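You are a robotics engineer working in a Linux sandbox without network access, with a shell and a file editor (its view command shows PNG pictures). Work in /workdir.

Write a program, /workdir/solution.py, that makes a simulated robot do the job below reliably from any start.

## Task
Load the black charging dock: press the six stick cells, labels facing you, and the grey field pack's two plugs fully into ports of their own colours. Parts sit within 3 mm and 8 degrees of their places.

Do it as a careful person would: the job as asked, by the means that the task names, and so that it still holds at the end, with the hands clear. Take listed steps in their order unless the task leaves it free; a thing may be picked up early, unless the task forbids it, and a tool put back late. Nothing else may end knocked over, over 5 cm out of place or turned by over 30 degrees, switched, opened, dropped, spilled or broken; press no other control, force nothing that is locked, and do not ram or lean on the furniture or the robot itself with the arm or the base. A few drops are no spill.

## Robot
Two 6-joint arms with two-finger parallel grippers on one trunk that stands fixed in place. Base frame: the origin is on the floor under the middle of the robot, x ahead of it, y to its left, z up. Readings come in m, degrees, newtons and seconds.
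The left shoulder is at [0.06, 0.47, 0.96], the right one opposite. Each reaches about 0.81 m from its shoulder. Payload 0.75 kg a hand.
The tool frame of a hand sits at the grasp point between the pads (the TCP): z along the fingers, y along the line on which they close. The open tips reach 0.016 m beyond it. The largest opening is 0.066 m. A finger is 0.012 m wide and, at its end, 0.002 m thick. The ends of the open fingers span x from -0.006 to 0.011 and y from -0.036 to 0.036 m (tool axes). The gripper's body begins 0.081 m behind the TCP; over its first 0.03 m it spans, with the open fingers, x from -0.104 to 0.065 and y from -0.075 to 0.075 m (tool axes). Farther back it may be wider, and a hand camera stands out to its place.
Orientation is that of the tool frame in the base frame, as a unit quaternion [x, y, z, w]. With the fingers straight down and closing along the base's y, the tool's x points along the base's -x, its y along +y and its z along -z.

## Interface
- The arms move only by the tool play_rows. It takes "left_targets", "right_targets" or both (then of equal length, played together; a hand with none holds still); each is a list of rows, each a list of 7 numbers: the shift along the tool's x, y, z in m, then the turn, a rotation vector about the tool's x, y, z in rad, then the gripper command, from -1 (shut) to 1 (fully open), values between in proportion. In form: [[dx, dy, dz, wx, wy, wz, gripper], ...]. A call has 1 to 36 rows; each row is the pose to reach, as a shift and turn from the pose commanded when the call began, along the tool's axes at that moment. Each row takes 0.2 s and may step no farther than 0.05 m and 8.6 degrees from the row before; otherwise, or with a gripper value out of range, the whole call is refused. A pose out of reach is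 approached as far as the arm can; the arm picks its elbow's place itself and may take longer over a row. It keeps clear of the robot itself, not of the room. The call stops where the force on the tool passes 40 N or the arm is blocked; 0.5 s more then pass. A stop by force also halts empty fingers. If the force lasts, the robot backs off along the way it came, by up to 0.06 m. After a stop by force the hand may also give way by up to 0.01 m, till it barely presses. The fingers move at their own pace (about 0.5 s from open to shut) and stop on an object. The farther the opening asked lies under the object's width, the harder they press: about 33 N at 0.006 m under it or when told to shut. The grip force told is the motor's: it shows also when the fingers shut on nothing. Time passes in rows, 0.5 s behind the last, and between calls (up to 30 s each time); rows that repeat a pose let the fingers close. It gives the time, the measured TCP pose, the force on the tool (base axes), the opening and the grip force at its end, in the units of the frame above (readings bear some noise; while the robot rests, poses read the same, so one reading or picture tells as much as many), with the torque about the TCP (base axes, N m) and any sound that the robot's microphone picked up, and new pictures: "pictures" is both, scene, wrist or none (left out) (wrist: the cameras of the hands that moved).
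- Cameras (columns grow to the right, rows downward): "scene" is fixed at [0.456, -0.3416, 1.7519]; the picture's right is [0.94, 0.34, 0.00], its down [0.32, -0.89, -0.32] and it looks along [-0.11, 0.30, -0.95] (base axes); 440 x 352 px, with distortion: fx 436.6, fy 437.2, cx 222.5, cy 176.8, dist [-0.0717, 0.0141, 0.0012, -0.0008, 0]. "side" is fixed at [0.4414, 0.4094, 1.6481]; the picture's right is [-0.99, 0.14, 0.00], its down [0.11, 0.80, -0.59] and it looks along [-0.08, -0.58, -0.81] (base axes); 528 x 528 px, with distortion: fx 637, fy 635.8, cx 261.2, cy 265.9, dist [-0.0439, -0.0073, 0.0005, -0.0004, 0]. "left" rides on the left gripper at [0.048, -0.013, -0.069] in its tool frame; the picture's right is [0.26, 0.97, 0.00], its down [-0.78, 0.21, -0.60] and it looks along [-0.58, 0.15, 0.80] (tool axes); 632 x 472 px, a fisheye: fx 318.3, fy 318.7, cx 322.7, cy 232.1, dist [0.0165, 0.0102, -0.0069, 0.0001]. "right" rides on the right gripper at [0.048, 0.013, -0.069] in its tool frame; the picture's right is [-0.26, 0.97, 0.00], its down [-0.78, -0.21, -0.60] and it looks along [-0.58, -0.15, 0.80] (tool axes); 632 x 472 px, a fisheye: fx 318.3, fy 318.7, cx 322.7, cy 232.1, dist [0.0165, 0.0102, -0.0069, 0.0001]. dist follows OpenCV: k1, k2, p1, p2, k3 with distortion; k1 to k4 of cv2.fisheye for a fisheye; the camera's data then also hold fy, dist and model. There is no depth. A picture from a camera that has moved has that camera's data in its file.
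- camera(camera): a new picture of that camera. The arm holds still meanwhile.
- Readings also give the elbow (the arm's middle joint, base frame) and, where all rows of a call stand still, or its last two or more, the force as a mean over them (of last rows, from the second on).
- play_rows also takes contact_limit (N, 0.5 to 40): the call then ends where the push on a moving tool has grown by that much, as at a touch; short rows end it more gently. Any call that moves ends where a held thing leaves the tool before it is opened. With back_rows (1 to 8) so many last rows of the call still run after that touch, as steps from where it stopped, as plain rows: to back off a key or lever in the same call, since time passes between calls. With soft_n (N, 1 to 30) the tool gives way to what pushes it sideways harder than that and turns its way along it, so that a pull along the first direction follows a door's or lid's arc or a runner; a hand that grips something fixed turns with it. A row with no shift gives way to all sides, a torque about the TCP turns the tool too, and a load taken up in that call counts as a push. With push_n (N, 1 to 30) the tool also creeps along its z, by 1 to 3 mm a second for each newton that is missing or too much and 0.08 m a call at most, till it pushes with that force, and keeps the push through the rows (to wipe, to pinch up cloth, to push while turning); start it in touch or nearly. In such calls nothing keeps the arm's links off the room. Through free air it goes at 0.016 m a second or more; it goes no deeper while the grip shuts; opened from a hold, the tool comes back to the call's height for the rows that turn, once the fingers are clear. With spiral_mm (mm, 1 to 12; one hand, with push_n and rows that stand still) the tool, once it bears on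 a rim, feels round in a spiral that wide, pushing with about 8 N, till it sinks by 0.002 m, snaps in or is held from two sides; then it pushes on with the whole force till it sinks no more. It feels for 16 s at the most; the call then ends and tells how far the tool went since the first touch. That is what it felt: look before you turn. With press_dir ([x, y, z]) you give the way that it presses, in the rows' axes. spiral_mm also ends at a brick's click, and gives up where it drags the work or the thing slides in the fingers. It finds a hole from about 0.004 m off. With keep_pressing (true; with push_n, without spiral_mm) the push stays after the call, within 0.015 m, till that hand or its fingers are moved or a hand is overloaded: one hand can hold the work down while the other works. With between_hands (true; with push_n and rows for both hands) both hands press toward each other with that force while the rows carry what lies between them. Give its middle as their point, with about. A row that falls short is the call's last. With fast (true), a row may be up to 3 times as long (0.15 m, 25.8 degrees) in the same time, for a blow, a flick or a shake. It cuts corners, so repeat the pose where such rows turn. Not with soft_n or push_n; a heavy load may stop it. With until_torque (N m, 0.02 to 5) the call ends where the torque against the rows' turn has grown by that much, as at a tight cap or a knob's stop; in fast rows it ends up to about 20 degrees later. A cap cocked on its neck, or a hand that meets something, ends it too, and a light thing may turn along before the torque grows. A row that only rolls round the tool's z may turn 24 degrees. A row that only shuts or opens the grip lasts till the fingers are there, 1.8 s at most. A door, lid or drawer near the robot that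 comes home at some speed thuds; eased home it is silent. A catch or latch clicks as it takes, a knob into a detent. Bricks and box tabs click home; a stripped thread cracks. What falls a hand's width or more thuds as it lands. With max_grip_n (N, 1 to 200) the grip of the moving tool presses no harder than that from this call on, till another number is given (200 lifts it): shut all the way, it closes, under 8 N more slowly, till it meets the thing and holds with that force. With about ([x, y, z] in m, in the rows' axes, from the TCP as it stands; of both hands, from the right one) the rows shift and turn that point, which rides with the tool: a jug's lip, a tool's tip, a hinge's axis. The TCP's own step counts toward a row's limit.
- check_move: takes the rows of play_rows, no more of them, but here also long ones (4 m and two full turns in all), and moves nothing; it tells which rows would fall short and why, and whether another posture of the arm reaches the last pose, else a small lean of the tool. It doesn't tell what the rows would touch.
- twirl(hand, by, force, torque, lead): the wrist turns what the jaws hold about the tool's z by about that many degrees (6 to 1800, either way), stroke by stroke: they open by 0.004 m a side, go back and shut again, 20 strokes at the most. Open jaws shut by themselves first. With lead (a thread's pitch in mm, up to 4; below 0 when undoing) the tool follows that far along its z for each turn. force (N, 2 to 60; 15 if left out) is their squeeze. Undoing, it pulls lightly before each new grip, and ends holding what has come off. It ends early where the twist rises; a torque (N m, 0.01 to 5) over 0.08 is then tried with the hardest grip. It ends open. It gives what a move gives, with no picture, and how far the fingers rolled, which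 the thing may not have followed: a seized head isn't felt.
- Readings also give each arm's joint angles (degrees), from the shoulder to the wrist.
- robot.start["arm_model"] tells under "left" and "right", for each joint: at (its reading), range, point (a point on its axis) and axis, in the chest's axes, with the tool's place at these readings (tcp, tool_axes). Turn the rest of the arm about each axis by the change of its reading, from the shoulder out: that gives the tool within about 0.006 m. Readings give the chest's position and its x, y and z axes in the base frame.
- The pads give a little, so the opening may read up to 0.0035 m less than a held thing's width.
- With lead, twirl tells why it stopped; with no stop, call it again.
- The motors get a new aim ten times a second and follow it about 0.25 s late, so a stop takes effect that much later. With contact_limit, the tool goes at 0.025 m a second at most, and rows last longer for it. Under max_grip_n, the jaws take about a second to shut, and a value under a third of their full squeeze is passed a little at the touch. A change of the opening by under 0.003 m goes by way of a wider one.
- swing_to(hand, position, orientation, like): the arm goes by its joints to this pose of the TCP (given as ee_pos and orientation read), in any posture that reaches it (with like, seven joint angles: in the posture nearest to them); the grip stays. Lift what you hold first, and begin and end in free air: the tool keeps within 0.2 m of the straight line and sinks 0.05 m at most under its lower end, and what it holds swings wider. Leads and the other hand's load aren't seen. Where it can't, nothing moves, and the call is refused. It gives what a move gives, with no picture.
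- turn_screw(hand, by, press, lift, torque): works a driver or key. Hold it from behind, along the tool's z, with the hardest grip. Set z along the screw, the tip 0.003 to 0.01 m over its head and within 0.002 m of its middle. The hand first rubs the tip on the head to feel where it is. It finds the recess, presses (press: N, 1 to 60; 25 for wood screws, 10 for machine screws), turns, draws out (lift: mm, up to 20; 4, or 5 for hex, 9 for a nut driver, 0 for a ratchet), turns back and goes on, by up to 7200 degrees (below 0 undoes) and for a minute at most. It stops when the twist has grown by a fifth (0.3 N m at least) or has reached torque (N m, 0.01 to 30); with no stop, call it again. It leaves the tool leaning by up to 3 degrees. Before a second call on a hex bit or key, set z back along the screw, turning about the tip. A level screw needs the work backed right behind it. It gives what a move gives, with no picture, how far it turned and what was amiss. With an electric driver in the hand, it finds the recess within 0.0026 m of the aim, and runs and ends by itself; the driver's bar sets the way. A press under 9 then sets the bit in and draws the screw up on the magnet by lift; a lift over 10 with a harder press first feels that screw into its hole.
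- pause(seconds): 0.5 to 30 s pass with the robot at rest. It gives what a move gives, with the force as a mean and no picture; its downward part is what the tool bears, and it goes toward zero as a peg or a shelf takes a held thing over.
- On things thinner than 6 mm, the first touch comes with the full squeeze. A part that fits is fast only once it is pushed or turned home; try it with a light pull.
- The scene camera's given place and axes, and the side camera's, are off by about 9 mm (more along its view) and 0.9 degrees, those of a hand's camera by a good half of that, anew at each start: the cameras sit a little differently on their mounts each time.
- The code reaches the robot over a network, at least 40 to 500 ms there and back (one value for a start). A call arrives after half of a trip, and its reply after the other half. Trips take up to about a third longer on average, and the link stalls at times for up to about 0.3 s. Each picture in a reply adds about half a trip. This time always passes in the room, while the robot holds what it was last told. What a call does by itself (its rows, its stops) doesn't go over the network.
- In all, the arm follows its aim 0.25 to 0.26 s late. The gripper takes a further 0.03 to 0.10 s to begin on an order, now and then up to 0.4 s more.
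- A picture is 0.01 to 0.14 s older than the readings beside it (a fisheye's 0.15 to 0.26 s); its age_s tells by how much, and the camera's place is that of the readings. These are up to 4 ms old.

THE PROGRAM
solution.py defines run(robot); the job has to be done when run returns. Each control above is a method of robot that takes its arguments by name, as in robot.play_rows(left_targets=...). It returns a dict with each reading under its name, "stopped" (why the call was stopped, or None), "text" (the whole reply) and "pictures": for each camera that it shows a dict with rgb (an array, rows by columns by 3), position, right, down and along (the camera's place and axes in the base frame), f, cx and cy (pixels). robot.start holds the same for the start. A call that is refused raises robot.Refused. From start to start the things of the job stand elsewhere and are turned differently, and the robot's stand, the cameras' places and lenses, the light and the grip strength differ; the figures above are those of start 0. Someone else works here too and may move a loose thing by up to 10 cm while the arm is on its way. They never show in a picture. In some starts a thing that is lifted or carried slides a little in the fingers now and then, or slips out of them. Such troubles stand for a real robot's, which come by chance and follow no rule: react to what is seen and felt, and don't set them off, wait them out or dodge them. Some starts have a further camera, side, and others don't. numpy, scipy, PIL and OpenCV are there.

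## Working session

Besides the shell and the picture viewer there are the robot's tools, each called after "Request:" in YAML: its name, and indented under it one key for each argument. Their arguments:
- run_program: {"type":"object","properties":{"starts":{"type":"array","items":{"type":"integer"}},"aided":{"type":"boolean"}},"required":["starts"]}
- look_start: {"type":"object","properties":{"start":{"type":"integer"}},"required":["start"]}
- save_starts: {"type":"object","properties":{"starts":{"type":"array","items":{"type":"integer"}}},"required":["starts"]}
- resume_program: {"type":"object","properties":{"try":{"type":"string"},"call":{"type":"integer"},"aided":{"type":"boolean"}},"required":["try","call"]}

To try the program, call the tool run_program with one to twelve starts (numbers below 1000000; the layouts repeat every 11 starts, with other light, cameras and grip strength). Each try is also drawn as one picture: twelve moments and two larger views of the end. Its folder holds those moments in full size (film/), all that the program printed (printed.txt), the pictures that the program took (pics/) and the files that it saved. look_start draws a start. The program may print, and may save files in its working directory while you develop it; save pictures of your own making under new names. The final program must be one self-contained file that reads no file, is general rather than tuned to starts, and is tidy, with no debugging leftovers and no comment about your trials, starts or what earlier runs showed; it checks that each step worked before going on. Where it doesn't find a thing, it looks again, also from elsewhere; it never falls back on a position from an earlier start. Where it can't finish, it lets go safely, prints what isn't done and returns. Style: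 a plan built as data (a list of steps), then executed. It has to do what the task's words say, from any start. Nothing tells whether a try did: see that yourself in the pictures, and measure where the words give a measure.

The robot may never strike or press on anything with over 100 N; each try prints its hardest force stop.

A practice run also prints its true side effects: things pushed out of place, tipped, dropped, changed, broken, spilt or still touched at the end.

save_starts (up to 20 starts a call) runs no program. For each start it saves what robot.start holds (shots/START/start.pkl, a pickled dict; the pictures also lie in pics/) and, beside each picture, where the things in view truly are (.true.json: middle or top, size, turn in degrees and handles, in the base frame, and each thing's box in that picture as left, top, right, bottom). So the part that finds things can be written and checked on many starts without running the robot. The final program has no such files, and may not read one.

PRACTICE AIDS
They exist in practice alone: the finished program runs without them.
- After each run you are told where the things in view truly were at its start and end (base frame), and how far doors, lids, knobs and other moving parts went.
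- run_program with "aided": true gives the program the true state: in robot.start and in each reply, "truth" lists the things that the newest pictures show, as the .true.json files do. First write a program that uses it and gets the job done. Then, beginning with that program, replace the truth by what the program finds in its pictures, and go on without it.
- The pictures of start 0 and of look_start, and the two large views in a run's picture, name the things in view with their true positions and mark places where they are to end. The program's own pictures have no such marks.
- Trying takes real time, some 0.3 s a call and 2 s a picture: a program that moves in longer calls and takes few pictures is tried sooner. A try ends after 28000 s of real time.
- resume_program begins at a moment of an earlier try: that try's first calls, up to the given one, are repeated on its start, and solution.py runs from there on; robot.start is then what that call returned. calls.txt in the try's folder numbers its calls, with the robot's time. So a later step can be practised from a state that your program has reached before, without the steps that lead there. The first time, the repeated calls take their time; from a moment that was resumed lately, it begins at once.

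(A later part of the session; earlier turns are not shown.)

```bash
cd /workdir; cat src/s4_bench.py src/s5_survey.py
```

```text
# ---------------------------------------------------------------- what is known of the bench

OVER_LEADS = 105        # a tool this high passes over the plugs' leads


class Part:
    """A cell or a plug.  Held, grasp is its pose in the hand camera's frame; else pose is its place."""

    def __init__(self, kind, pose=None, site=None, turn=0):
        self.kind, self.pose, self.site, self.turn, self.grasp = kind, pose, site, turn, None
        self.name = kind + (' cell' if kind in HUE else ' plug')
        self.last_seen, self.failures, self.lead, self.drawn = None, [], np.zeros((0, 3)), 0
        self.back_off = 30 if kind in HUE else 70       # a hand comes and goes along its fingers from so far
        self.edges, self.box, self.pinches, self.probes = SHAPES[kind]

    def lose(self, near):
        self.pose, self.site, self.grasp, self.last_seen = None, None, None, near

    def racked(self):
        return self.site is not None and self.site.on == 'rack'

    def docked(self):
        return self.site is not None and self.site.on == 'dock'


class Bench:
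    """The two hands, the dock, the rack and the loose parts."""

    DOCK_EDGES, RACK_EDGES = dock_edges(), rack_edges()
    # Beside and behind the work area other things stand, so the hands keep high there.
    UNSEEN = [block((-170, -700, 0), (600, -135, 155)), block((110, -700, 0), (600, 900, 155))]

    def __init__(self, robot):
        self.robot, self.calibration = robot, Calibration()
        self.hands = [Hand(robot, name, self.calibration) for name in ('right', 'left')]
        self.cells, self.plugs, self.sites, self.views = [], [Part('yellow'), Part('white')], list(PLUG_SITES), []
        self.rack_found, self.pack, self.busy, self.homes = False, None, None, {}

    def rack(self):
        return level(*self.calibration.state[Calibration.RACK])

    def seat(self, site, turn):
        lie = np.eye(4) if site.heading is None else spin(Z, site.heading) @ spin(Y, -90)
        return (self.rack() if site.on == 'rack' else np.eye(4)) @ shift(*site.place) @ lie @ spin(Z, turn)

    def standing(self):
        return [part for part in self.cells + self.plugs if part.pose is not None and part.grasp is None]

    def free_spots(self, part):
        """The sites and turns at which a part could be put, ports first."""
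        taken = {other.site for other in self.standing() if other is not part}
        return [(site, turn) for site in sorted(self.sites, key=lambda site: site.on)
                if part.kind in site.takes and site not in taken for turn in site.turns]

    def boxes(self, but=None):
        fixed = [DOCK, SOCKET] + [RACK.moved(self.rack())] * self.rack_found
        fixed += [] if self.pack is None else [PACK.moved(self.pack)]
        return fixed + [part.box.moved(part.pose) for part in self.standing() if part is not but]

    def ground(self):
        """The table and the keep-out zones; the table steps down before a part that lies below its top."""
        lows = [carry(part.pose, part.box.skin(30)) for part in self.cells + self.plugs if part.pose is not None]
        lows = [points for points in lows if points[:, 2].min() < -6]
        step = max((points[:, 0].mean() + 28 for points in lows), default=-900)
        depth = min((points[:, 2].min() for points in lows), default=0)
        return self.UNSEEN + [block((step, -900, -200), (900, 900, 0)), block((-900, -900, -200), (900, 900, depth))]

    def unhidden(self, view, edges, pose, boxes):
        points = carry(pose, edges[:, POINT])
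        hidden = np.zeros(len(edges), bool)
        for box in boxes:
            hidden |= box.entry(view.pose[:3, 3], points) < 1
        return edges[~hidden]

    def lock(self, hand, view):
        """Fit a hand's picture to the dock and the rack, and learn from it; False if it fails."""
        self.calibration.loosen(hand.name, np.abs(view.q - hand.looked).max())
        hand.looked = view.q
        guess = view.pose = hand.tool(view.q) @ hand.mount()

        def measure(state):
            return np.r_[untwist(inverse(guess) @ hand.tool(view.q, state) @ hand.mount(state)), state[Calibration.RACK]]

        parts = [part.box.grown(1).moved(part.pose) for part in self.standing()]
        targets = [Target(view, self.unhidden(view, self.DOCK_EDGES, np.eye(4), parts + [SOCKET.grown(-1.5)]),
                          lambda x: inverse(guess @ twist(x[:6])))]
        if self.rack_found:
            targets.append(Target(view, self.unhidden(view, self.RACK_EDGES, self.rack(), parts + [DOCK]),
                                  lambda x: inverse(guess @ twist(x[:6])) @ level(*x[6:])))
            for cell in self.cells:
                if cell.racked():
                    seat = inverse(self.rack()) @ cell.pose
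                    others = [box.grown(0.5) for box in self.boxes(but=cell)]
                    targets.append(Target(view, self.unhidden(view, cell.edges, cell.pose, others)[::2],
                                          lambda x, seat=seat: inverse(guess @ twist(x[:6])) @ level(*x[6:]) @ seat))
        mean, spread = self.calibration.expect(measure)
        result = track(targets, mean, spread)
        if np.linalg.norm(spread[3:6]) > 9 or agreement(result) < 0.6:
            _, place = find(view, dock_probes(), (0, 0, 0), (70, 70), (-24, -12, 0, 12, 24))
            fitted = guess @ twist(result.state[:6])
            rivals = [inverse(level(*place)) @ guess] + [shift(0, k * PORT_PITCH, 0) @ fitted for k in (-1, 1)]
            result = max([result] + [track(targets, mean, spread, np.r_[untwist(inverse(guess) @ pose), mean[6:]],
                                           3, 0.3 * spread) for pose in rivals], key=agreement)
        view.result, view.targets = result, targets  # DEV
        if agreement(result) < 0.55:
            return False
        before = self.rack()
        self.calibration.absorb(measure, result)
        for part in self.standing():
            if part.racked():
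                part.pose = self.rack() @ inverse(before) @ part.pose
        view.pose = guess @ twist(result.state[:6])
        return True

    def fit_fingers(self, hand, views):
        """Find how the camera sits on its hand from the open fingers' outline."""
        view = copy.copy(views[0])
        view.image, view.mask = np.max([v.image for v in views], 0), view.rim

        def measure(state):
            return state[Calibration.MOUNT[hand.name]]

        target = Target(view, finger_edges(hand.width), lambda x: inverse(hand.built_camera @ twist(x)))
        result = track([target], *self.calibration.expect(measure), count=4)
        print('fingers', result.hits, result.sought)  # DEV
        if result.hits[0] < 0.45 * result.sought[0]:
            return False
        self.calibration.absorb(measure, result)
        return True

    def viewpoint(self, hand, target, heading, lean, distance):
        """A reachable tool pose that sees a point as nearly as asked, and how far off that is."""
        options = grid([0, -15, 15, -30, 30, -50, 50, -75, 75, -105, 105], [0, 10, -10, 20, -20, 30], [1, 1.1, 1.25, 1.5, 1.9, 2.4, 3])
        costs = np.abs(options[:, 0]) / 30 + np.abs(options[:, 1]) / 15 + 3 * np.log(options[:, 2])
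        for cost, turn, more, farther in sorted(zip(costs, *options.T)):
            sight = tilted(heading + turn, lean + more)
            pose = sight @ spin(Y, 12)
            pose[:3, 3] = target - distance * farther * sight[:3, 2] - pose[:3, :3] @ hand.mount()[:3, 3]
            if lean + more < 72 and pose[2, 3] > OVER_LEADS - 8 and hand.slack(pose) > 8 and self.clearance(hand, pose) > 25:
                return cost, pose
        return np.inf, None

    def clearance(self, hand, pose, opening=None, load=None, but=None):
        """The least distance from a hand at a tool pose, and from its load, to anything else."""
        points = hand_points(round(max(hand.width, hand.opening) if opening is None else opening))
        if hand.part and opening is None:
            load, but = hand.part.box.moved(hand.mount() @ hand.part.grasp), hand.part
        points = carry(pose, points if load is None else np.vstack([points, load.skin(4)]))
        return gaps(points, self.boxes(but) + self.ground()).min()

    def dip(self, pose, opening):
        """How far the fingertips would reach into the table at a tool pose."""
        return max(0, -gaps(carry(pose, hand_points(round(opening))), self.ground()[-2:]).min())

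    def other_lead(self, part):
        """The points of the leads that are not this part's own."""
        return np.vstack([plug.lead for plug in self.plugs if plug is not part])

    def route(self, hand, ends):
        """The lowest clear path between two postures; a plug is carried low and straight, to spare its lead."""
        tied, tried = hand.part in self.plugs, []

        def room(q):
            tool, free = hand.tool(q), 12
            if tied:
                lead = carry(inverse(tool), self.other_lead(hand.part))
                free = np.minimum(hand_tree(round(hand.width)).query(lead, distance_upper_bound=free)[0],
                                  hand.part.box.moved(hand.mount() @ hand.part.grasp).distance(lead)).min(initial=free)
            return np.array([self.clearance(hand, tool), free])

        wanted = np.min([(22, 10)] + [room(q) - 1.5 for q in ends], 0)
        far = np.linalg.norm((hand.tool(ends[1]) - hand.tool(ends[0]))[:2, 3]) > 25
        if tied:
            pairs = sorted(itertools.product((45 * far, 65, 85, 105, 125), repeat=2), key=sum)
        else:
            pairs = [(height, height) for height in ((65 * far, 90) if hand.part else (OVER_LEADS * far, 120)) + (135, 160, 190, 225, 270)]
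        for pair in pairs:
            first, last = map(hand.raised, ends, pair)
            path = np.linspace(first, last, int(np.abs(last - first).max() / 0.05) + 2)
            if tied and min(map(hand.linkage.slack, hand.straightened(path))) > 2:
                path = hand.straightened(path)
            lack = max(np.maximum(wanted - room(q), 0) @ (5, 1) for q in path)
            tried.append((lack and lack + sum(pair) / 50, path if tied else path[[0, -1]]))
            if not lack:
                break
        return min(tried, key=lambda option: option[0])[1]

    def travel(self, hand, pose):
        """Lift by the shoulder as far as needed, move over and come down to a pose."""
        if self.busy not in (None, hand):
            self.park(self.busy)
        self.busy, goal = hand, hand.joints(pose)
        first, *between, last = self.route(hand, (hand.q, goal))
        if not hand.in_step:
            hand.go([hand.raised(first, 110 if hand.part in self.plugs else 170)])
            hand.swing(hand.q - hand.SAG)
        above = hand.raised(last, pose[2, 3] + 8)
        if not hand.go([first, first, *between, above, above, goal]):
            raise Setback(f'the {hand.name} arm was stopped: {hand.reply["stopped"]}')

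    def park(self, hand):
        side = np.sign(hand.linkage.shoulder[1])
        rest = shift(*hand.linkage.shoulder + (215, -50 * side, 190)) @ tilted(0, 0)
        rest = inverse(level(*self.calibration.state[Calibration.BENCH])) @ rest
        if np.linalg.norm((rest - hand.tool())[:3, 3]) > 50:
            self.travel(hand, rest)
        self.busy = None

    def look(self, hand):
        """Take a picture with a hand's camera, follow its load and lock on to the bench."""
        view = hand.picture()
        hand.cover_fingers(view)
        view.holds = bool(hand.part) and self.follow_load(hand, view)
        view.locked = self.lock(hand, view)
        return view

    def follow_load(self, hand, view):
        """Find how the held part lies in the fingers; it may have slid or swung between them."""
        part, pinch = hand.part, inverse(hand.mount()) @ shift(*hand.pad)
        grasp = hand.squared(part.grasp)
        others = [other.box.grown(1.5).moved(other.pose) for other in self.standing()]
        target = Target(view, self.unhidden(view, part.edges, hand.load(), others),
                        lambda x: pinch @ twist(x) @ inverse(pinch) @ grasp)
        result = track([target], np.zeros(6), np.diag([0.015, 0.035, 0.015, 0.9, 0.4, 0.9]), count=2)
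        if agreement(result) < 0.62:
            slid = max((track([target], np.array([0, swing, 0, 0, 0, 0]), np.diag([0.03, 0.15, 0.03, 4, 0.6, 4]))
                        for swing in np.radians([0, -20, 20, -40, 40])), key=lambda found: found.hits[0])
            result = slid if slid.hits[0] > 1.25 * result.hits[0] + 3 and agreement(slid) > 0.55 else result
        view.load = (part.edges, target.place(result.state), result, view.mask.copy())  # DEV
        found = agreement(result) > (0.4 if part in self.cells else 0.22) and hand.holds()
        if found:
            part.grasp = target.place(result.state)
        view.cover(carry(part.grasp, part.box.skin(12)))
        return found

    def refit(self, part, views, pose, spread, count=2, pivot=15):
        """Fit a standing part near a pose: the pose found and the share of its edges that agree."""
        boxes = [box.grown(0.3) for box in self.boxes(but=part)]
        middle = shift(0, 0, pivot)
        aim_error = 0.003 if len(views) > 1 else 1e-5
        targets = [Target(view, self.unhidden(view, part.edges, pose, boxes),
                          lambda x, k=k, seen=inverse(view.pose) @ pose @ middle:
                          twist((*x[6 + 2 * k:8 + 2 * k], 0, 0, 0, 0)) @ seen @ twist(x[:6]) @ inverse(middle))
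                   for k, view in enumerate(views)]
        spread = np.diag(np.r_[spread, [aim_error] * 2 * len(views)])
        result = track(targets, np.zeros(len(spread)), spread, count=count, roam=spread[:, :6])
        self.last = targets, result  # DEV
        return pose @ middle @ twist(result.state[:6]) @ inverse(middle), agreement(result)


# ---------------------------------------------------------------- survey

BENCH_REGION = (500, -50, 870), (250, 400)      # middle and half size of where the dock is sought
# A sight is a point to look at, the heading and lean of the look, and its distance.
SURVEYS = [[((-50, 90, 0), 0, 15, 290), ((-90, 170, 20), -10, 40, 240),
            ((-100, 60, 20), 35, 45, 220), ((-100, 110, 20), -35, 45, 220)],
           [((-80, 20, 0), 15, 10, 330), ((-80, 180, 0), -15, 10, 330),
            ((-40, 90, 20), 0, 50, 230), ((-130, 90, 20), 10, 30, 260)]]


def find_dock(bench):
    """Seek the dock with the room's cameras, then with the hands' cameras."""
    def views():
        for camera in bench.robot.start['pictures']:
            if camera not in ('left', 'right'):
                yield View(bench.robot.camera(camera=camera)['pictures'][camera])
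        for hand, y in itertools.product(bench.hands, (200, 50)):
            side = np.sign(hand.linkage.shoulder[1])
            hand.go([hand.linkage.joints(shift(400, side * y, 1150) @ tilted(0, 10))])
            yield View(bench.robot.camera(camera=hand.name)['pictures'][hand.name])
            bench.park(hand)

    bench.calibration.state[Calibration.BENCH] = *BENCH_REGION[0], 0
    for hand in bench.hands:
        hand.go([hand.raised(hand.q, 260)])
        bench.park(hand)
    for view in views():
        score, place = find(view, dock_probes(), *BENCH_REGION, [0])
        if score > 0.6:
            bench.calibration.state[Calibration.BENCH] = place
            return
    raise Setback('the dock was not found')


def find_rack(bench, views):
    finds = [find(view.without([DOCK]), rack_probes(), (-100, 0, 0), (180, 250), [0], 2.0) for view in views]
    score, place = max(finds, key=lambda found: found[0])
    if score > 0.6:
        bench.calibration.state[Calibration.RACK], bench.rack_found = place, True


def survey(bench, hand, sights):
    """Look at the bench from several sides to calibrate a hand; True if its fingers, the dock and the rack show."""
    views = []
    for target, heading, lean, distance in sights:
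        _, pose = bench.viewpoint(hand, np.array(target), heading, lean, distance)
        if pose is not None:
            bench.travel(hand, pose)
            views.append(hand.picture())
    fingers_found, locked = bool(views) and bench.fit_fingers(hand, views), []
    for view in views:
        hand.cover_fingers(view)
        if bench.lock(hand, view):
            locked.append(view)
    if locked and not bench.rack_found:
        find_rack(bench, locked)
        for view in locked:
            bench.lock(hand, view)
    bench.views += locked
    return fingers_found and bool(locked) and bench.rack_found


def chroma(colours, colour):
    return colours @ HUE[colour] / (colours[..., 3] + 12)


def read_ports(bench):
    """List the dock's cell ports by the colours of their pads."""
    for i in range(6):
        points = grid((-5.5, 5.5), i * PORT_PITCH + np.arange(-6, 7, 3), [DECK])
        colours = np.vstack([sample(view.image, view.project(points)[view.shows(view.project(points))])
                             for view in bench.views])
        colour = max(HUE, key=lambda name: np.median(chroma(colours, name)))
        bench.sites.append(Site(f'the {colour} port {i + 1}', 'dock', (0, i * PORT_PITCH, DECK - 6.4), (colour,), (0,), 6.4, 6.4))


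def read_cell(bench, views, seat):
    """The colour and turn of a cell at a seat, and how clearly they beat the next best."""
    blinds = [block((-6, -6, 0), (6, 6, 68)).moved(bench.rack() @ shift(0, i * SLOT_PITCH, SLOT_FLOOR)) for i in range(6)]
    blinds = [box for box in blinds + bench.boxes() if box.distance(carry(seat, [(0, 0, 40)]))[0] > 5]
    scores, total = dict.fromkeys(itertools.product(HUE, (0, 90, 180, 270)), 0.0), 1.0
    for view in views:
        eye = view.pose[:3, 3]
        across = unit(np.cross(seat[:3, 3] - eye, Z))
        points = seat[:3, 3] + grid(np.arange(-7, 7.1), np.arange(22, 67, 2)) @ np.array([across, Z])
        free = view.shows(view.project(points))
        for box in blinds:
            free &= np.isinf(box.entry(eye, points)) if box.high[2] > 60 else box.entry(eye, points) > 1
        if free.sum() < 60:
            continue
        points, weight = points[free], min(1.0, (150 / np.linalg.norm(eye - seat[:3, 3])) ** 2)
        colours = sample(view.image, view.project(points))
        total += weight * len(points)
        for colour, turn in scores:
            pose = seat @ spin(Z, turn)
            share = CELL.grown(-0.3).moved(pose).entry(eye, points)
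            x, y, z = carry(inverse(pose), eye + np.minimum(share, 2)[:, None] * (points - eye)).T
            plain = np.isfinite(share) & ~((x < -2.9) & (np.abs(y) < 4.5) & (z > 29.6) & (z < 61.5))
            strength = chroma(colours, colour)
            middle = max(0.55 * np.percentile(strength, 90), 0.25)
            scores[colour, turn] += weight * np.clip(3 * (strength[plain] / middle - 1), -1, 1).sum()
    (colour, turn), second = sorted(scores, key=scores.get, reverse=True)[:2]
    print('    cell', colour, turn, round(scores[colour, turn] / total, 3), second, round(scores[second] / total, 3), int(total))  # DEV
    return colour, turn, (scores[colour, turn] - scores[second]) / total


def read_rack(bench):
    """List the cells in the rack, taking closer looks where a label is in doubt."""
    for i in range(6):
        place = (0, i * SLOT_PITCH, SLOT_FLOOR)
        for heading in (40, -40, 0, None):
            seat = bench.rack() @ shift(*place)
            colour, turn, margin = read_cell(bench, bench.views, seat)
            if margin > 0.035 or heading is None:
                break
            view = glance(bench, carry(seat, (0, 0, 45)), heading, 50, 150)
            bench.views += [view] if view and view.locked else []
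        site = Site(f'slot {i + 1}', 'rack', place, tuple(HUE), (turn % 180, turn % 180 + 180), DECK - SLOT_FLOOR, DECK - SLOT_FLOOR - 7)
        cell = Part(colour, bench.seat(site, turn), site, turn)
        _, share = bench.refit(cell, bench.views, cell.pose, (0.01, 0.01, 0.03, 0.4, 0.4, 0.4))
        print('    present', round(share, 2))  # DEV
        if share > 0.4:
            bench.sites.append(site)
            bench.cells.append(cell)
    for colour in HUE:
        missing = sum(site.takes == (colour,) for site in bench.sites) - sum(cell.kind == colour for cell in bench.cells)
        bench.cells += [Part(colour) for _ in range(missing)]
        for cell in bench.cells[len(bench.cells) - missing:]:
            cell.lose(bench.rack() @ shift(0, 80, 0))


def glance(bench, target, heading, lean, distance):
    """Look at a point with the free hand that can best do so; None if neither can."""
    offers = [(*bench.viewpoint(hand, target, heading, lean, distance), hand) for hand in bench.hands if not hand.part]
    _, pose, hand = min(offers, key=lambda offer: offer[0] + 0.7 * (offer[2] is not bench.busy))
    if pose is None:
        return None
    if hand.opening < hand.WIDEST:
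        hand.go([hand.raised(hand.q, 130)])
        hand.opening = hand.WIDEST
    bench.travel(hand, pose)
    return bench.look(hand)
```

```bash
cd /workdir; cat src/s6_loose.py src/s7_planner.py
```

```text
# ---------------------------------------------------------------- finding loose things

SEARCH_SIGHTS = [(0, 20, 280), (-70, 40, 250), (60, 40, 250), (-20, 50, 280)]     # heading, lean, distance
LEADS = {'yellow': (1.7, -LIGHT, 'dark'), 'white': (0.95, HUE['red'], 'rosy')}     # radius, tone, tint
LEAD_STEP = 1.75
FIRST_SOUGHT = (-130, 220, 0)
SEARCH_OFFSETS = [(0, 0, 10), (-80, -20, 10), (80, 20, 10), (0, 130, 10), (0, -130, 10)]


def find_pack(bench, views):
    """Fit the field pack where it last lay, or else seek it by its dark label with yellow print."""
    known = [] if bench.pack is None else [np.r_[bench.pack[:3, 3], np.radians(heading_of(bench.pack))]]
    sought = (find(view, pack_probes(), (-20, 300, 0), (150, 150), [0], 3.0, range(0, 180, 4))[1] for view in views)
    targets = [Target(view, pack_edges(), lambda x, view=view: inverse(view.pose) @ level(*x)) for view in views]
    for place in itertools.chain(known, sought):
        result = track(targets, place, np.diag([4, 4, 0.7, 0.06]))
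        print('    pack', place, result.state, agreement(result))  # DEV
        if agreement(result) > 0.55:
            bench.pack = level(*result.state)
            return


def lead_ends(hull):
    """The ends of a thin cloud of points, and the ways along it from there."""
    ways = np.array([hull[near].mean(0) for near in cKDTree(hull).query_ball_point(hull, 9)]) - hull
    ends = best_apart(np.linalg.norm(ways, axis=1), hull, 6, 12)
    return np.array([hull[ends], ways[ends]])


class Hunt:
    """The search for a loose part in a few views, first by its tints and then by its edges."""

    def __init__(self, bench, part, views):
        self.bench, self.part, self.views, self.boxes = bench, part, views, bench.boxes(but=part)
        self.pivot = part.probes[0][2][0]
        known = [SOCKET.grown(1.5), block((-9, -10, DECK), (9, 190, DECK + 0.1))]
        known += [other.box.grown(1).moved(other.pose) for other in bench.standing() if other is not part]
        known += [] if bench.pack is None else [block((-17, -40, 26), (17, 40, 28)).moved(bench.pack)]
        self.layers = [(view.without(known), tints(view.image)) for view in views]
        for view, maps in self.layers:
            maps['white'] *= 1 - np.float32(0.7) * view.without(self.boxes).mask

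    def unblocked(self, points):
        return [np.min([box.entry(view.pose[:3, 3], points) for box in self.boxes], 0) > 1 for view in self.views]

    def share(self, points, tint, weights):
        """A tint at points, as a mean over the views that show them."""
        total = count = 0
        for (view, maps), weight in zip(self.layers, weights):
            pixels = view.project(points)
            shown = view.shows(pixels) * weight
            total, count = total + shown * sample(maps[tint], pixels), count + shown
        return total / np.maximum(count, 2.3)

    def rate(self, noses, axes):
        """How well the tints fit the part with its nose and axis so, up to 1; it must rest on something."""
        length, probes = self.part.box.high[2], self.part.probes
        weights = self.unblocked(noses + axes * length * 0.7)
        score = sum(weight * self.share(noses + z * axes, tint, weights) for tint, weight, zs in probes for z in zs)
        air = np.array([[end[:, 2], np.min([box.distance(end) for box in self.boxes], 0)]
                        for end in (noses + axes * z for z in (3, length / 2, length - 3))])
        return (score / sum(weight * len(zs) for _, weight, zs in probes if weight > 0)
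                - (air[1:, 1].min(0) < 1) - np.clip((air.min((0, 1)) - 9) / 25, 0, 0.3))

    def guesses(self, middle, reach):
        """The likeliest poses in a region, all but their roll."""
        tint, chance = self.part.probes[0][0], np.random.default_rng(0)
        seeds = grid(*[span(c - reach, c + reach, 1.7) for c in middle[:2]], span(-20, 52, 1.7))
        seeds = np.vstack([some[self.share(some, tint, [1] * len(self.views)) > 0.3] for some in np.array_split(seeds, 20)])
        seeds = seeds[np.min([zone.distance(seeds) for zone in self.bench.UNSEEN], 0) > 40]
        shares = self.share(seeds, tint, self.unblocked(seeds))
        top = np.clip(np.sort(shares)[-10:].min(initial=1), 0.5, 0.9)
        hulls = [seeds[shares > least * top] for least in (0.85, 0.69) if (shares > least * top).sum() > 3]
        if not hulls:
            return []
        seeds, axes, play = hulls[-1], 0 * hulls[-1] + 0.5 * Z, 1.2
        if self.pivot > self.part.box.high[2]:
            (seeds, axes), play = np.concatenate([lead_ends(hull) for hull in hulls], 1), 0.2
        picks = chance.integers(len(seeds), size=min(40000, 200 * len(seeds)))
        seeds, axes = seeds[picks], unit(axes[picks] + chance.normal(size=(len(picks), 3)))
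        for scatter, count in ((1, 24), (0.5, 16), (0, 5)):
            scores = self.rate(seeds - self.pivot * axes, axes)
            kept = best_apart(scores, np.c_[seeds, 8 * axes], 5, count)
            seeds, axes = (np.repeat(rows[kept], 300 if scatter else 1, 0) for rows in (seeds, axes))
            seeds = seeds + chance.normal(0, play * scatter, seeds.shape)
            axes = unit(axes + chance.normal(0, 0.12 * scatter, axes.shape))
        print('    axes', scores[kept], seeds[0], axes[0])  # DEV
        return [frame(Rotation.align_vectors([axis], [Z])[0].as_matrix(), seed - self.pivot * axis)
                for score, seed, axis in zip(scores[kept], seeds, axes) if score > max(0.2, scores.max() - 0.25)]

    def fits(self, guess, rolls, spread, count):
        """The part fitted from several rolls: quality and pose, the best first."""
        found = []
        for roll in rolls:
            pose, share = self.bench.refit(self.part, self.views, guess @ spin(Z, roll), spread, count, self.pivot)
            found.append(((2 * share + self.rate(pose[None, :3, 3], pose[None, :3, 2])[0]) / 3, pose))
        return sorted(found, key=lambda fitted: -fitted[0])

    def best(self, middle, reach, hints=()):
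        """The best fit's quality, by how much it beats the part rolled half round, and its pose."""
        if not self.views:
            return 0, 0, None
        found = [self.fits(guess, range(0, 180, 45), (0.17, 0.17, 0.2, 1.0, 1.0, 1.3), 2)[0] for guess in self.guesses(middle, reach)]
        found += [self.fits(hint, (0,), (0.17, 0.17, 0.2, 2.5, 2.5, 1.3), 3)[0] for hint in hints]
        print('    fit', [round(float(f[0]), 2) for f in found])  # DEV
        if not found:
            return 0, 0, None
        quality, pose = max(found, key=lambda fitted: fitted[0])
        if self.part.kind == 'white':       # it looks much the same end for end
            other_end = pose @ shift(0, 0, BALANCE_PLUG.high[2] + BALANCE_NOSE) @ spin(Y, 180)
            _, pose = max((quality, pose), *self.fits(other_end, (0,), (0.17, 0.17, 0.2, 1.5, 1.5, 1.3), 3),
                          key=lambda fitted: fitted[0])
        (quality, pose), (rival, _) = self.fits(pose, (0, 180), (0.06, 0.06, 0.1, 0.7, 0.7, 0.7), 2)
        return quality, quality - rival, pose


def trace_lead(bench, plug, views):
    """Points along a plug's lead from its top, found by keeping the curves that look most like a cord in the views."""
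    radius, tone, tint = LEADS[plug.kind]
    maps = [tints(view.image)[tint] for view in views]
    boxes, chance = bench.boxes(but=plug), np.random.default_rng(0)
    curves, ways, scores = carry(plug.pose, [[(0, 0, plug.box.high[2] + 1)]]), plug.pose[None, :3, 2], np.zeros(1)
    best = 0, curves[0]
    for _ in range(55):
        picks = chance.integers(len(curves), size=3000)
        turned = unit(ways[picks] + chance.normal(0, 0.2, (len(picks), 3)))
        points = curves[picks, -1] + 2 * LEAD_STEP * turned
        total = count = 0
        for view, shade in zip(views, maps):
            pixels, eye = view.project(points), view.pose[:3, 3]
            across = view.project(points + radius * unit(np.cross(turned, points - eye))) - pixels
            colours = sample(view.image, pixels + np.multiply.outer((0, -1, 1), across + 2.7 * unit(across)))
            ridges = (colours[0] - colours[1:]) @ tone / (colours[1:, :, 3].max(0) + 25)
            clear = view.shows(pixels) & (np.min([box.entry(eye, points) for box in boxes[:4]], 0) > 1)
            total, count = total + clear * (np.clip(ridges, 0, 0.3).mean(0) + 0.2 * sample(shade, pixels) - 0.25), count + clear
        gains = 3 * total / (count + 3) - 0.08 - 0.5 * ((turned - ways[picks]) ** 2).sum(1) - (np.abs(points[:, 2] - 36) > 58)
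        kept = best_apart(scores[picks] + gains, np.c_[points, 3 * turned], 0.9, 70)
        curves = np.concatenate([curves[picks[kept]], points[kept, None]], 1)
        ways, scores = turned[kept], (scores[picks] + gains)[kept]
        best = max(best, (scores[0], curves[0]), key=lambda found: found[0])
    twice = np.repeat(best[1], 2, 0)
    return (twice[1:] + twice[:-1]) / 2


def glances(bench, target, sights):
    views = [glance(bench, target, *sight) for sight in sights]
    return [view for view in views if view]


def study(bench, part, pose):
    """Look closely at a part from its corners and from above; True once its pose is clear."""
    half, views, hints = part.box.high[2] / 2, [], [pose]
    corners = heading_of(pose) * (lean_of(pose) < 60) + np.arange(45, 400, 90)
    headings = sorted((corners + 180) % 360 - 180, key=lambda h: abs(h + 25))
    part.site, part.pose = None, pose
    for reach, sights in ((25, [(h, 45, 160) for h in sorted(headings[:3])] + [(0, 12, 190)]),
                          (40, [(headings[0] + h, 40, 165) for h in (-35, 35)]),
                          (40, [(headings[1] + h, 58, 175) for h in (-30, 25)])):
        middle = np.minimum(carry(pose, (0, 0, half)), (np.inf, np.inf, 55))
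        views += glances(bench, middle, sights)
        if part in bench.plugs:
            find_pack(bench, views)
        quality, margin, pose = Hunt(bench, part, views).best(middle, reach + half, hints)
        print('    study', part.name, round(quality, 2), round(margin, 2), None if pose is None else (pose[:3, 3], round(lean_of(pose)), round(heading_of(pose))))  # DEV
        if quality < 0.3 or quality > 0.62 and (margin > 0.05 or part.kind == 'white'):
            break
        hints = [hints[0], pose]
    if quality < 0.52:
        part.lose(part.pose)
        return False
    part.pose = pose
    for site, turn in bench.free_spots(part):
        off = untwist(inverse(bench.seat(site, turn)) @ pose)
        if np.linalg.norm(off[3:5]) < 2.5 and off[5] < sitting_height(site) and np.linalg.norm(off[:3]) < (0.4 if site.on == 'rack' else 0.2):
            part.site, part.turn = site, turn
    bench.views += views
    return True


def sitting_height(site):
    """How far over its seat a part may be and still count as sitting in a site."""
    return site.catch - 2.5 if site.on == 'rack' else 2.4


def seek(bench, part):
    """Find a loose part, first about where it was last seen and then farther off."""
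    last_seen = part.last_seen
    if last_seen is not None and study(bench, part, last_seen):
        return
    for middle in (FIRST_SOUGHT if last_seen is None else last_seen[:3, 3] * (1, 1, 0)) + np.array(SEARCH_OFFSETS):
        views = glances(bench, middle, SEARCH_SIGHTS)
        if part in bench.plugs:
            find_pack(bench, views)
        quality, _, pose = Hunt(bench, part, views).best(middle, 170)
        print('    seek', part.name, round(quality, 2), None if pose is None else pose[:3, 3])  # DEV
        if quality > 0.42 and study(bench, part, pose):
            return
    part.last_seen = last_seen
    print(f'The {part.name} was not found.')


def find_plugs(bench):
    """Take a fresh look at the plugs that are not docked, and trace both leads."""
    bench.views = []
    for plug in bench.plugs:
        if plug.docked():
            bench.views += glances(bench, plug.pose[:3, 3] + (-20, 20, 40), [(-60, 35, 190), (0, 45, 190)])
        else:
            plug.lose(plug.last_seen if plug.pose is None else plug.pose)
            seek(bench, plug)
    for plug in bench.plugs:
        if plug.pose is not None and lean_of(plug.pose) < 20 and plug.pose[2, 3] < 5:      # here its lead lets it stand
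            turns = tuple(heading_of(plug.pose) + np.arange(-60, 61, 30))
            bench.homes.setdefault(plug.kind, Site('the table', 'table', (*plug.pose[:2, 3], 2), (plug.kind,), turns))
        plug.lead = trace_lead(bench, plug, bench.views) if plug.pose is not None and bench.views else np.zeros((0, 3))
    DEV.setdefault('leads', []).append(([v.call for v in bench.views], [p.pose for p in bench.plugs], [p.lead for p in bench.plugs]))  # DEV


# ---------------------------------------------------------------- planning the moves

# tool is the tool's pose in the part's frame, pad the point of the tool that meets the part's axis,
# and gap how much wider than the part the fingers come.
Grasp = namedtuple('Grasp', 'tool pad side width cost gap', defaults=(10,))
Move = namedtuple('Move', 'part hand grasp site turn')
Pull = namedtuple('Pull', 'part hand grasp goal')       # a plug is drawn by its lead until the tool is at goal
EFFORT = {'dock': 1, 'rack': 1.8, 'table': 4}
LEAVING_GAP = 4         # how much wider than a part the fingers leave it
LEAD_REACH = 165        # how far from the pack a lead can be led out and stay slack


def grasps(part):
    """All grasps of a part; the squarer the fingers come to a lying part, the deeper the table lets them go."""
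    for (height, depth, tilts, cost), side in itertools.product(part.pinches, (0, 90, 180, 270)):
        width = 2 * part.box.high[0 if side % 180 else 1]
        for tilt in tilts:
            pad = np.array([3.2, 0, depth - np.interp(abs(tilt - 90), (0, 20, 30), (2.7, 1.4, 0))])
            yield Grasp(shift(0, 0, height) @ tilted(side, tilt) @ shift(*-pad), pad, side, width,
                        cost + ((tilt - 42) / 40) ** 2 + 0.15 * (side != 0))


def strain(hand, tool, back_off):
    """The cost of an arm's nearness to its limits as it comes to a tool pose and lifts from there."""
    slack = min(hand.slack(pose) for pose in (tool, tool @ shift(0, 0, -back_off), shift(0, 0, 30) @ tool))
    return np.inf if slack < 6 else (max(0, 28 - slack) / 20) ** 2 + 1.5 * max(0, 9 - slack)


def eased(hand, tool):
    """A tool pose rolled out of the wrist's dead angle; a loose part turns along as the fingers shut."""
    roll = np.degrees(hand.joints(tool)[5])
    return tool @ spin(Z, np.clip(roll, -165, 165) - roll)


def brushed(lead, poses, widths):
    """How nearly the hand meets each point of a lead at these tool poses and openings, from 0 to 1."""
    points = np.vstack([carry(inverse(pose), lead) for pose in poses])
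    near = np.min([hand_tree(round(width)).query(points, distance_upper_bound=5)[0] for width in widths], 0)
    return np.clip(1 - near.reshape(len(poses), len(lead)).min(0) / 5, 0, 1)


def fouling(bench, plug, pose, tool, widths):
    """How much of the other lead the hand and a plug meet on their way straight up or down."""
    lead, lifts = bench.other_lead(plug), [shift(0, 0, up) for up in span(0, 60, 10)]
    near = np.min([plug.box.moved(lift @ pose).distance(lead) for lift in lifts], 0)
    return np.maximum(brushed(lead, [lift @ tool for lift in lifts], widths), np.clip(1 - near / 5, 0, 1))


def hazard(bench, part, grasp):
    """The risk that a grasp fails as before, tips a plug by its lead or hooks the other lead; 1 is much."""
    tool, opening = part.pose @ grasp.tool, grasp.width + grasp.gap
    risk = sum(0.6 * np.exp(-((untwist(inverse(failed) @ tool) / np.repeat((0.45, 30), 3)) ** 2).sum()) for failed in part.failures)
    if part in bench.cells:
        return risk
    way = [tool @ shift(0, 0, -back) for back in span(0, part.back_off, 12)]
    way += [shift(0, 0, up) @ way[-1] for up in span(12, 72, 12)]
    own = brushed(part.lead, way, [opening]) + 0.2 * brushed(part.lead, [tool], [opening - grasp.gap / 2])
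    other = np.maximum(brushed(bench.other_lead(part), way, [opening]), fouling(bench, part, part.pose, tool, (0, grasp.width, opening)))
    return risk + own @ np.exp(-np.arange(len(own)) * LEAD_STEP / 90) / (8 if part.site or lean_of(part.pose) > 35 else 3) + other.sum() / 5


class Planner:
    """Finds the cheapest moves that bring parts to their ports, by way of the rack or the table where needed."""

    def __init__(self, bench, wanted, daring=np.inf):
        self.bench, self.wanted, self.daring, self.parts = bench, wanted, daring, bench.standing()
        self.shapes = {part.kind: part for part in wanted}
        sites = bench.sites + [*TABLE_SITES, *bench.homes.values()] * any(lean_of(part.pose) > 25 for part in wanted)
        self.spots = [(site, turn, bench.seat(site, turn), self.shapes[kind].box) for site in sites
                      for kind in sorted(set(site.takes) & set(self.shapes))[:1] for turn in site.turns]
        self.goals = range(len(self.spots))
        self.start = tuple(range(len(self.spots), len(self.spots) + len(self.parts)))
        self.spots += [(part.site, part.turn, part.pose, part.box) for part in self.parts]
        self.fixed = bench.boxes()[:-len(self.parts)] + bench.ground()
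        self.grasps = {kind: list(grasps(part)) for kind, part in self.shapes.items()}
        self.room, self.stance, self.offers, self.to_go = map(
            functools.lru_cache(None), (self.room, self.stance, self.offers, self.to_go))

    def room(self, kind, spot, index, gap):
        """The cost of a grasp's nearness to fixed things and leads, and of a part at each other spot."""
        grasp, (site, _, pose, body) = self.grasps[kind][index]._replace(gap=gap), self.spots[spot]
        dip = 0 if site else self.bench.dip(pose @ grasp.tool, grasp.width + gap)
        tool, points = shift(0, 0, dip + 0.4 * (not site)) @ pose @ grasp.tool, hand_points(round(grasp.width + gap))
        points = np.vstack([carry(tool @ shift(0, 0, -back), points) for back in span(0, self.shapes[kind].back_off, 24)])
        if site and site.on == 'table':
            points = np.vstack([points, carry(pose, body.skin(5))])
        fixed = gaps(points, self.fixed, 10).min()
        if fixed < (1.5 if site else 0.3) or dip > 4:
            return np.inf, None
        if spot in self.goals:
            risk = 0 if kind in HUE else fouling(self.bench, self.shapes[kind], pose, tool, [grasp.width + gap]).sum() / 30
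        else:
            risk = hazard(self.bench, self.parts[spot - len(self.goals)], grasp)
            if risk > self.daring and not site:
                return np.inf, None
        boxes = [box.moved(place) for _, _, place, box in self.spots]
        eye, axis = carry(tool, EYE), carry(pose, np.outer((0.12, 0.3, 0.48), Z) * body.high[2])
        hiding = np.array([np.mean(box.grown(3).entry(eye, axis) < 1) for box in boxes])
        others = gaps(points, boxes, 8)
        costs = np.where(others < 1, np.inf, 0.008 * (8 - others) ** 2 + hiding * (2.5 if gap == LEAVING_GAP else 0.6))
        costs[[i == spot or site is not None and other[0] == site for i, other in enumerate(self.spots)]] = 0
        return 0.05 * max(0, 8 - fixed) + 0.3 * dip + 4 * risk, costs

    def tool(self, kind, spot, index, hand):
        site, _, pose, _ = self.spots[spot]
        tool = pose @ self.grasps[kind][index].tool
        return tool if site else eased(hand, tool)

    def stance(self, kind, spot, index, hand):
        return strain(hand, self.tool(kind, spot, index, hand), self.shapes[kind].back_off)

    def offers(self, kind, source, goal):
        """The ways to move a part between two spots: cost, cost per occupied spot, hand and grasp."""
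        found, site, (origin, _, pose, _) = [], self.spots[goal][0], self.spots[source]
        if kind not in site.takes or site == origin or origin and site.on == 'table':
            return found
        lying = lean_of(pose) > 35
        for hand, (index, grasp) in itertools.product(self.bench.hands, enumerate(self.grasps[kind])):
            cost = EFFORT[site.on] + grasp.cost + self.stance(kind, source, index, hand) + self.stance(kind, goal, index, hand)
            cost += 0.6 * (kind not in HUE and site.on == 'rack' and grasp.side % 180 > 0)
            for gap in (10,) if kind in HUE or source in self.goals else (10, 6 if lying else 24):
                if cost < np.inf and (lying or grasp.pad[2] < 12) and self.room(kind, source, index, gap)[0] < np.inf:
                    (take, near_source), (leave, near_goal) = self.room(kind, source, index, gap), self.room(kind, goal, index, LEAVING_GAP)
                    if leave < np.inf:
                        found.append((cost + take + leave + 0.3 * (gap != 10), near_source + near_goal, hand,
                                      grasp._replace(gap=gap, tool=inverse(pose) @ self.tool(kind, source, index, hand))))
        return found

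    def to_go(self, kind, spot, moves=4):
        """The least cost of docking a part from a spot if no other part were in the way."""
        site = self.spots[spot][0]
        if site and site.on == 'dock':
            return 0
        return min((offer[0] + self.to_go(kind, goal, moves - 1) for goal in self.goals if moves
                    for offer in self.offers(kind, spot, goal)), default=np.inf)

    def solve(self):
        """The moves that dock the most of the wanted parts."""
        movable = [i for i, part in enumerate(self.parts)
                   if part in self.wanted and 0 < self.to_go(part.kind, self.start[i]) < np.inf]
        order, closed, best = itertools.count(), set(), (np.inf, [])
        queue = [(0, next(order), 0, self.start, [])]
        while queue and len(closed) < 3000 and best[0]:
            _, _, cost, state, moves = heapq.heappop(queue)
            layout = frozenset(zip((part.kind for part in self.parts), state))
            if layout in closed:
                continue
            closed.add(layout)
            open_parts = [i for i in movable if self.to_go(self.parts[i].kind, state[i])]
            best = min(best, (len(open_parts), moves), key=lambda found: found[0])
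            taken = {self.spots[spot][0] for spot in state}
            for i, goal in itertools.product(open_parts, self.goals):
                part, (site, turn, _, _), rest = self.parts[i], self.spots[goal], list(state[:i] + state[i + 1:])
                ways = [(price + near[rest].sum(), hand, grasp)
                        for price, near, hand, grasp in (self.offers(part.kind, state[i], goal) if site not in taken else [])]
                price, hand, grasp = min(ways, key=lambda way: way[0], default=(np.inf, None, None))
                after = (*state[:i], goal, *state[i + 1:])
                price += cost + 0.05 * bool(moves and moves[-1].hand is not hand)
                promise = price + 1.3 * sum(self.to_go(self.parts[k].kind, after[k]) for k in movable) if hand else np.inf
                if promise < np.inf:
                    heapq.heappush(queue, (promise, next(order), price, after, moves + [Move(part, hand, grasp, site, turn)]))
        print('plan', len(closed), round(cost, 2))  # DEV
        return best[1]


def outlet(bench, plug):
    """Where a plug's lead leaves the pack."""
    if bench.pack is None:
        return plug.lead[-1] if len(plug.lead) else plug.pose[:3, 3]
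    return min(carry(bench.pack, [(0, PACK.low[1], 14), (0, PACK.high[1], 14)]), key=lambda end: end[0])


def open_place(bench, plug, now):
    """A new place on the table for a plug, with room round it and its lead drawn out clear of the other."""
    start, places = outlet(bench, plug), grid(span(-185, -110, 15), span(100, 420, 10), [10])
    other = np.vstack([bench.other_lead(plug), start])[:, :2]
    cord = np.linspace(start, places, 9)[4:, :, :2]
    room = np.min([box.distance(places) for box in bench.boxes(but=plug)], 0)
    crossing = cKDTree(other).query(cord)[0].min(0)
    bearing = np.degrees(np.arctan2(*(start - places)[:, 1::-1].T)) - (5 if plug is bench.plugs[0] else -35)
    shoulders = carry(inverse(level(*bench.calibration.state[Calibration.BENCH])), [hand.linkage.shoulder for hand in bench.hands])
    reach = cKDTree(shoulders[:, :2]).query(places[:, :2])[0]
    costs = (np.maximum(0, 45 - room) + 0.5 * np.maximum(0, reach - 510) + 0.5 * np.maximum(0, 30 - crossing) + 0.6 * np.abs(bearing)
             + 0.5 * np.abs(np.linalg.norm(places - start, axis=1) - 125)
             + np.maximum(0, 35 - np.linalg.norm((places - now)[:, :2], axis=1)))
    return places[costs.argmin()] * (1, 1, 0)


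def pulls(bench, plug, daring):
    """The ways to draw a plug out to an open place by its lead, with their costs."""
    lead, pad, start = plug.lead, np.array([3.2, 0, 8]), outlet(bench, plug)
    body = carry(plug.pose, plug.box.skin(30))
    way = open_place(bench, plug, plug.pose[:3, 3]) - (*body.mean(0)[:2], body[:, 2].min() - 2)
    for k, heading, tilt in itertools.product(range(8, min(len(lead) - 3, 60), 2), range(0, 360, 20), range(-30, 51, 20)):
        tool = shift(*lead[k]) @ tilted(heading, tilt) @ shift(*-pad)
        _, across, along = np.abs(unit(lead[k + 3] - lead[k - 3]) @ tool[:3, :3])
        if across > 0.3 or along > 0.75:
            continue
        out = lead[k] + way - start
        goal = start + out * min(1, (LEAD_REACH - k * LEAD_STEP) / np.linalg.norm(out[:2]))
        goal[2] = np.clip(lead[k, 2] + way[2], 35, 70)
        goals = [shift(*goal) @ tilted(heading + turn, tilt) @ shift(*-pad) for turn in ((0, -30, 30), (-70, -40), (70, 40))[plug.drawn % 3]]
        strains = [(strain(hand, tool, plug.back_off) + strain(hand, end, plug.back_off) + 0.2 * (end is not goals[0]), hand, end)
                   for hand in bench.hands for end in goals]
        cost, hand, end = min(strains, key=lambda option: option[0])
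        grasp = Grasp(inverse(plug.pose) @ tool, pad, 0, 2, 0, 16)
        if cost < np.inf and min(bench.clearance(hand, pose, 18) for pose in (tool, tool @ shift(0, 0, -35), end)) > 3:
            risk = hazard(bench, plug, grasp)
            if risk < daring:
                yield cost + 4 * risk + across + along + k * LEAD_STEP / 40, Pull(plug, hand, grasp, end)


def plug_move(bench, plugs):
    """The next move for the first of these plugs; if none is safe, it or the plug in its way is drawn out."""
    first, last, alone = plugs[0], plugs[-1], copy.copy(bench)
    alone.plugs = [plug if plug is first or plug.site else Part(plug.kind) for plug in bench.plugs]
    for more in (0, 1, 3):
        daring = 1 + 0.4 * first.drawn + more
        moves = Planner(bench, [first], daring).solve()
        if moves:
            return moves[:1]
        plug = last if last is not first and last.drawn < 2 and Planner(alone, [first], daring).solve() else first
        offers = [] if plug.site and more < 3 else list(pulls(bench, plug, 1 + more))
        if offers:
            return [min(offers, key=lambda offer: offer[0])[1]]
    return Planner(bench, plugs).solve()[:1]
```

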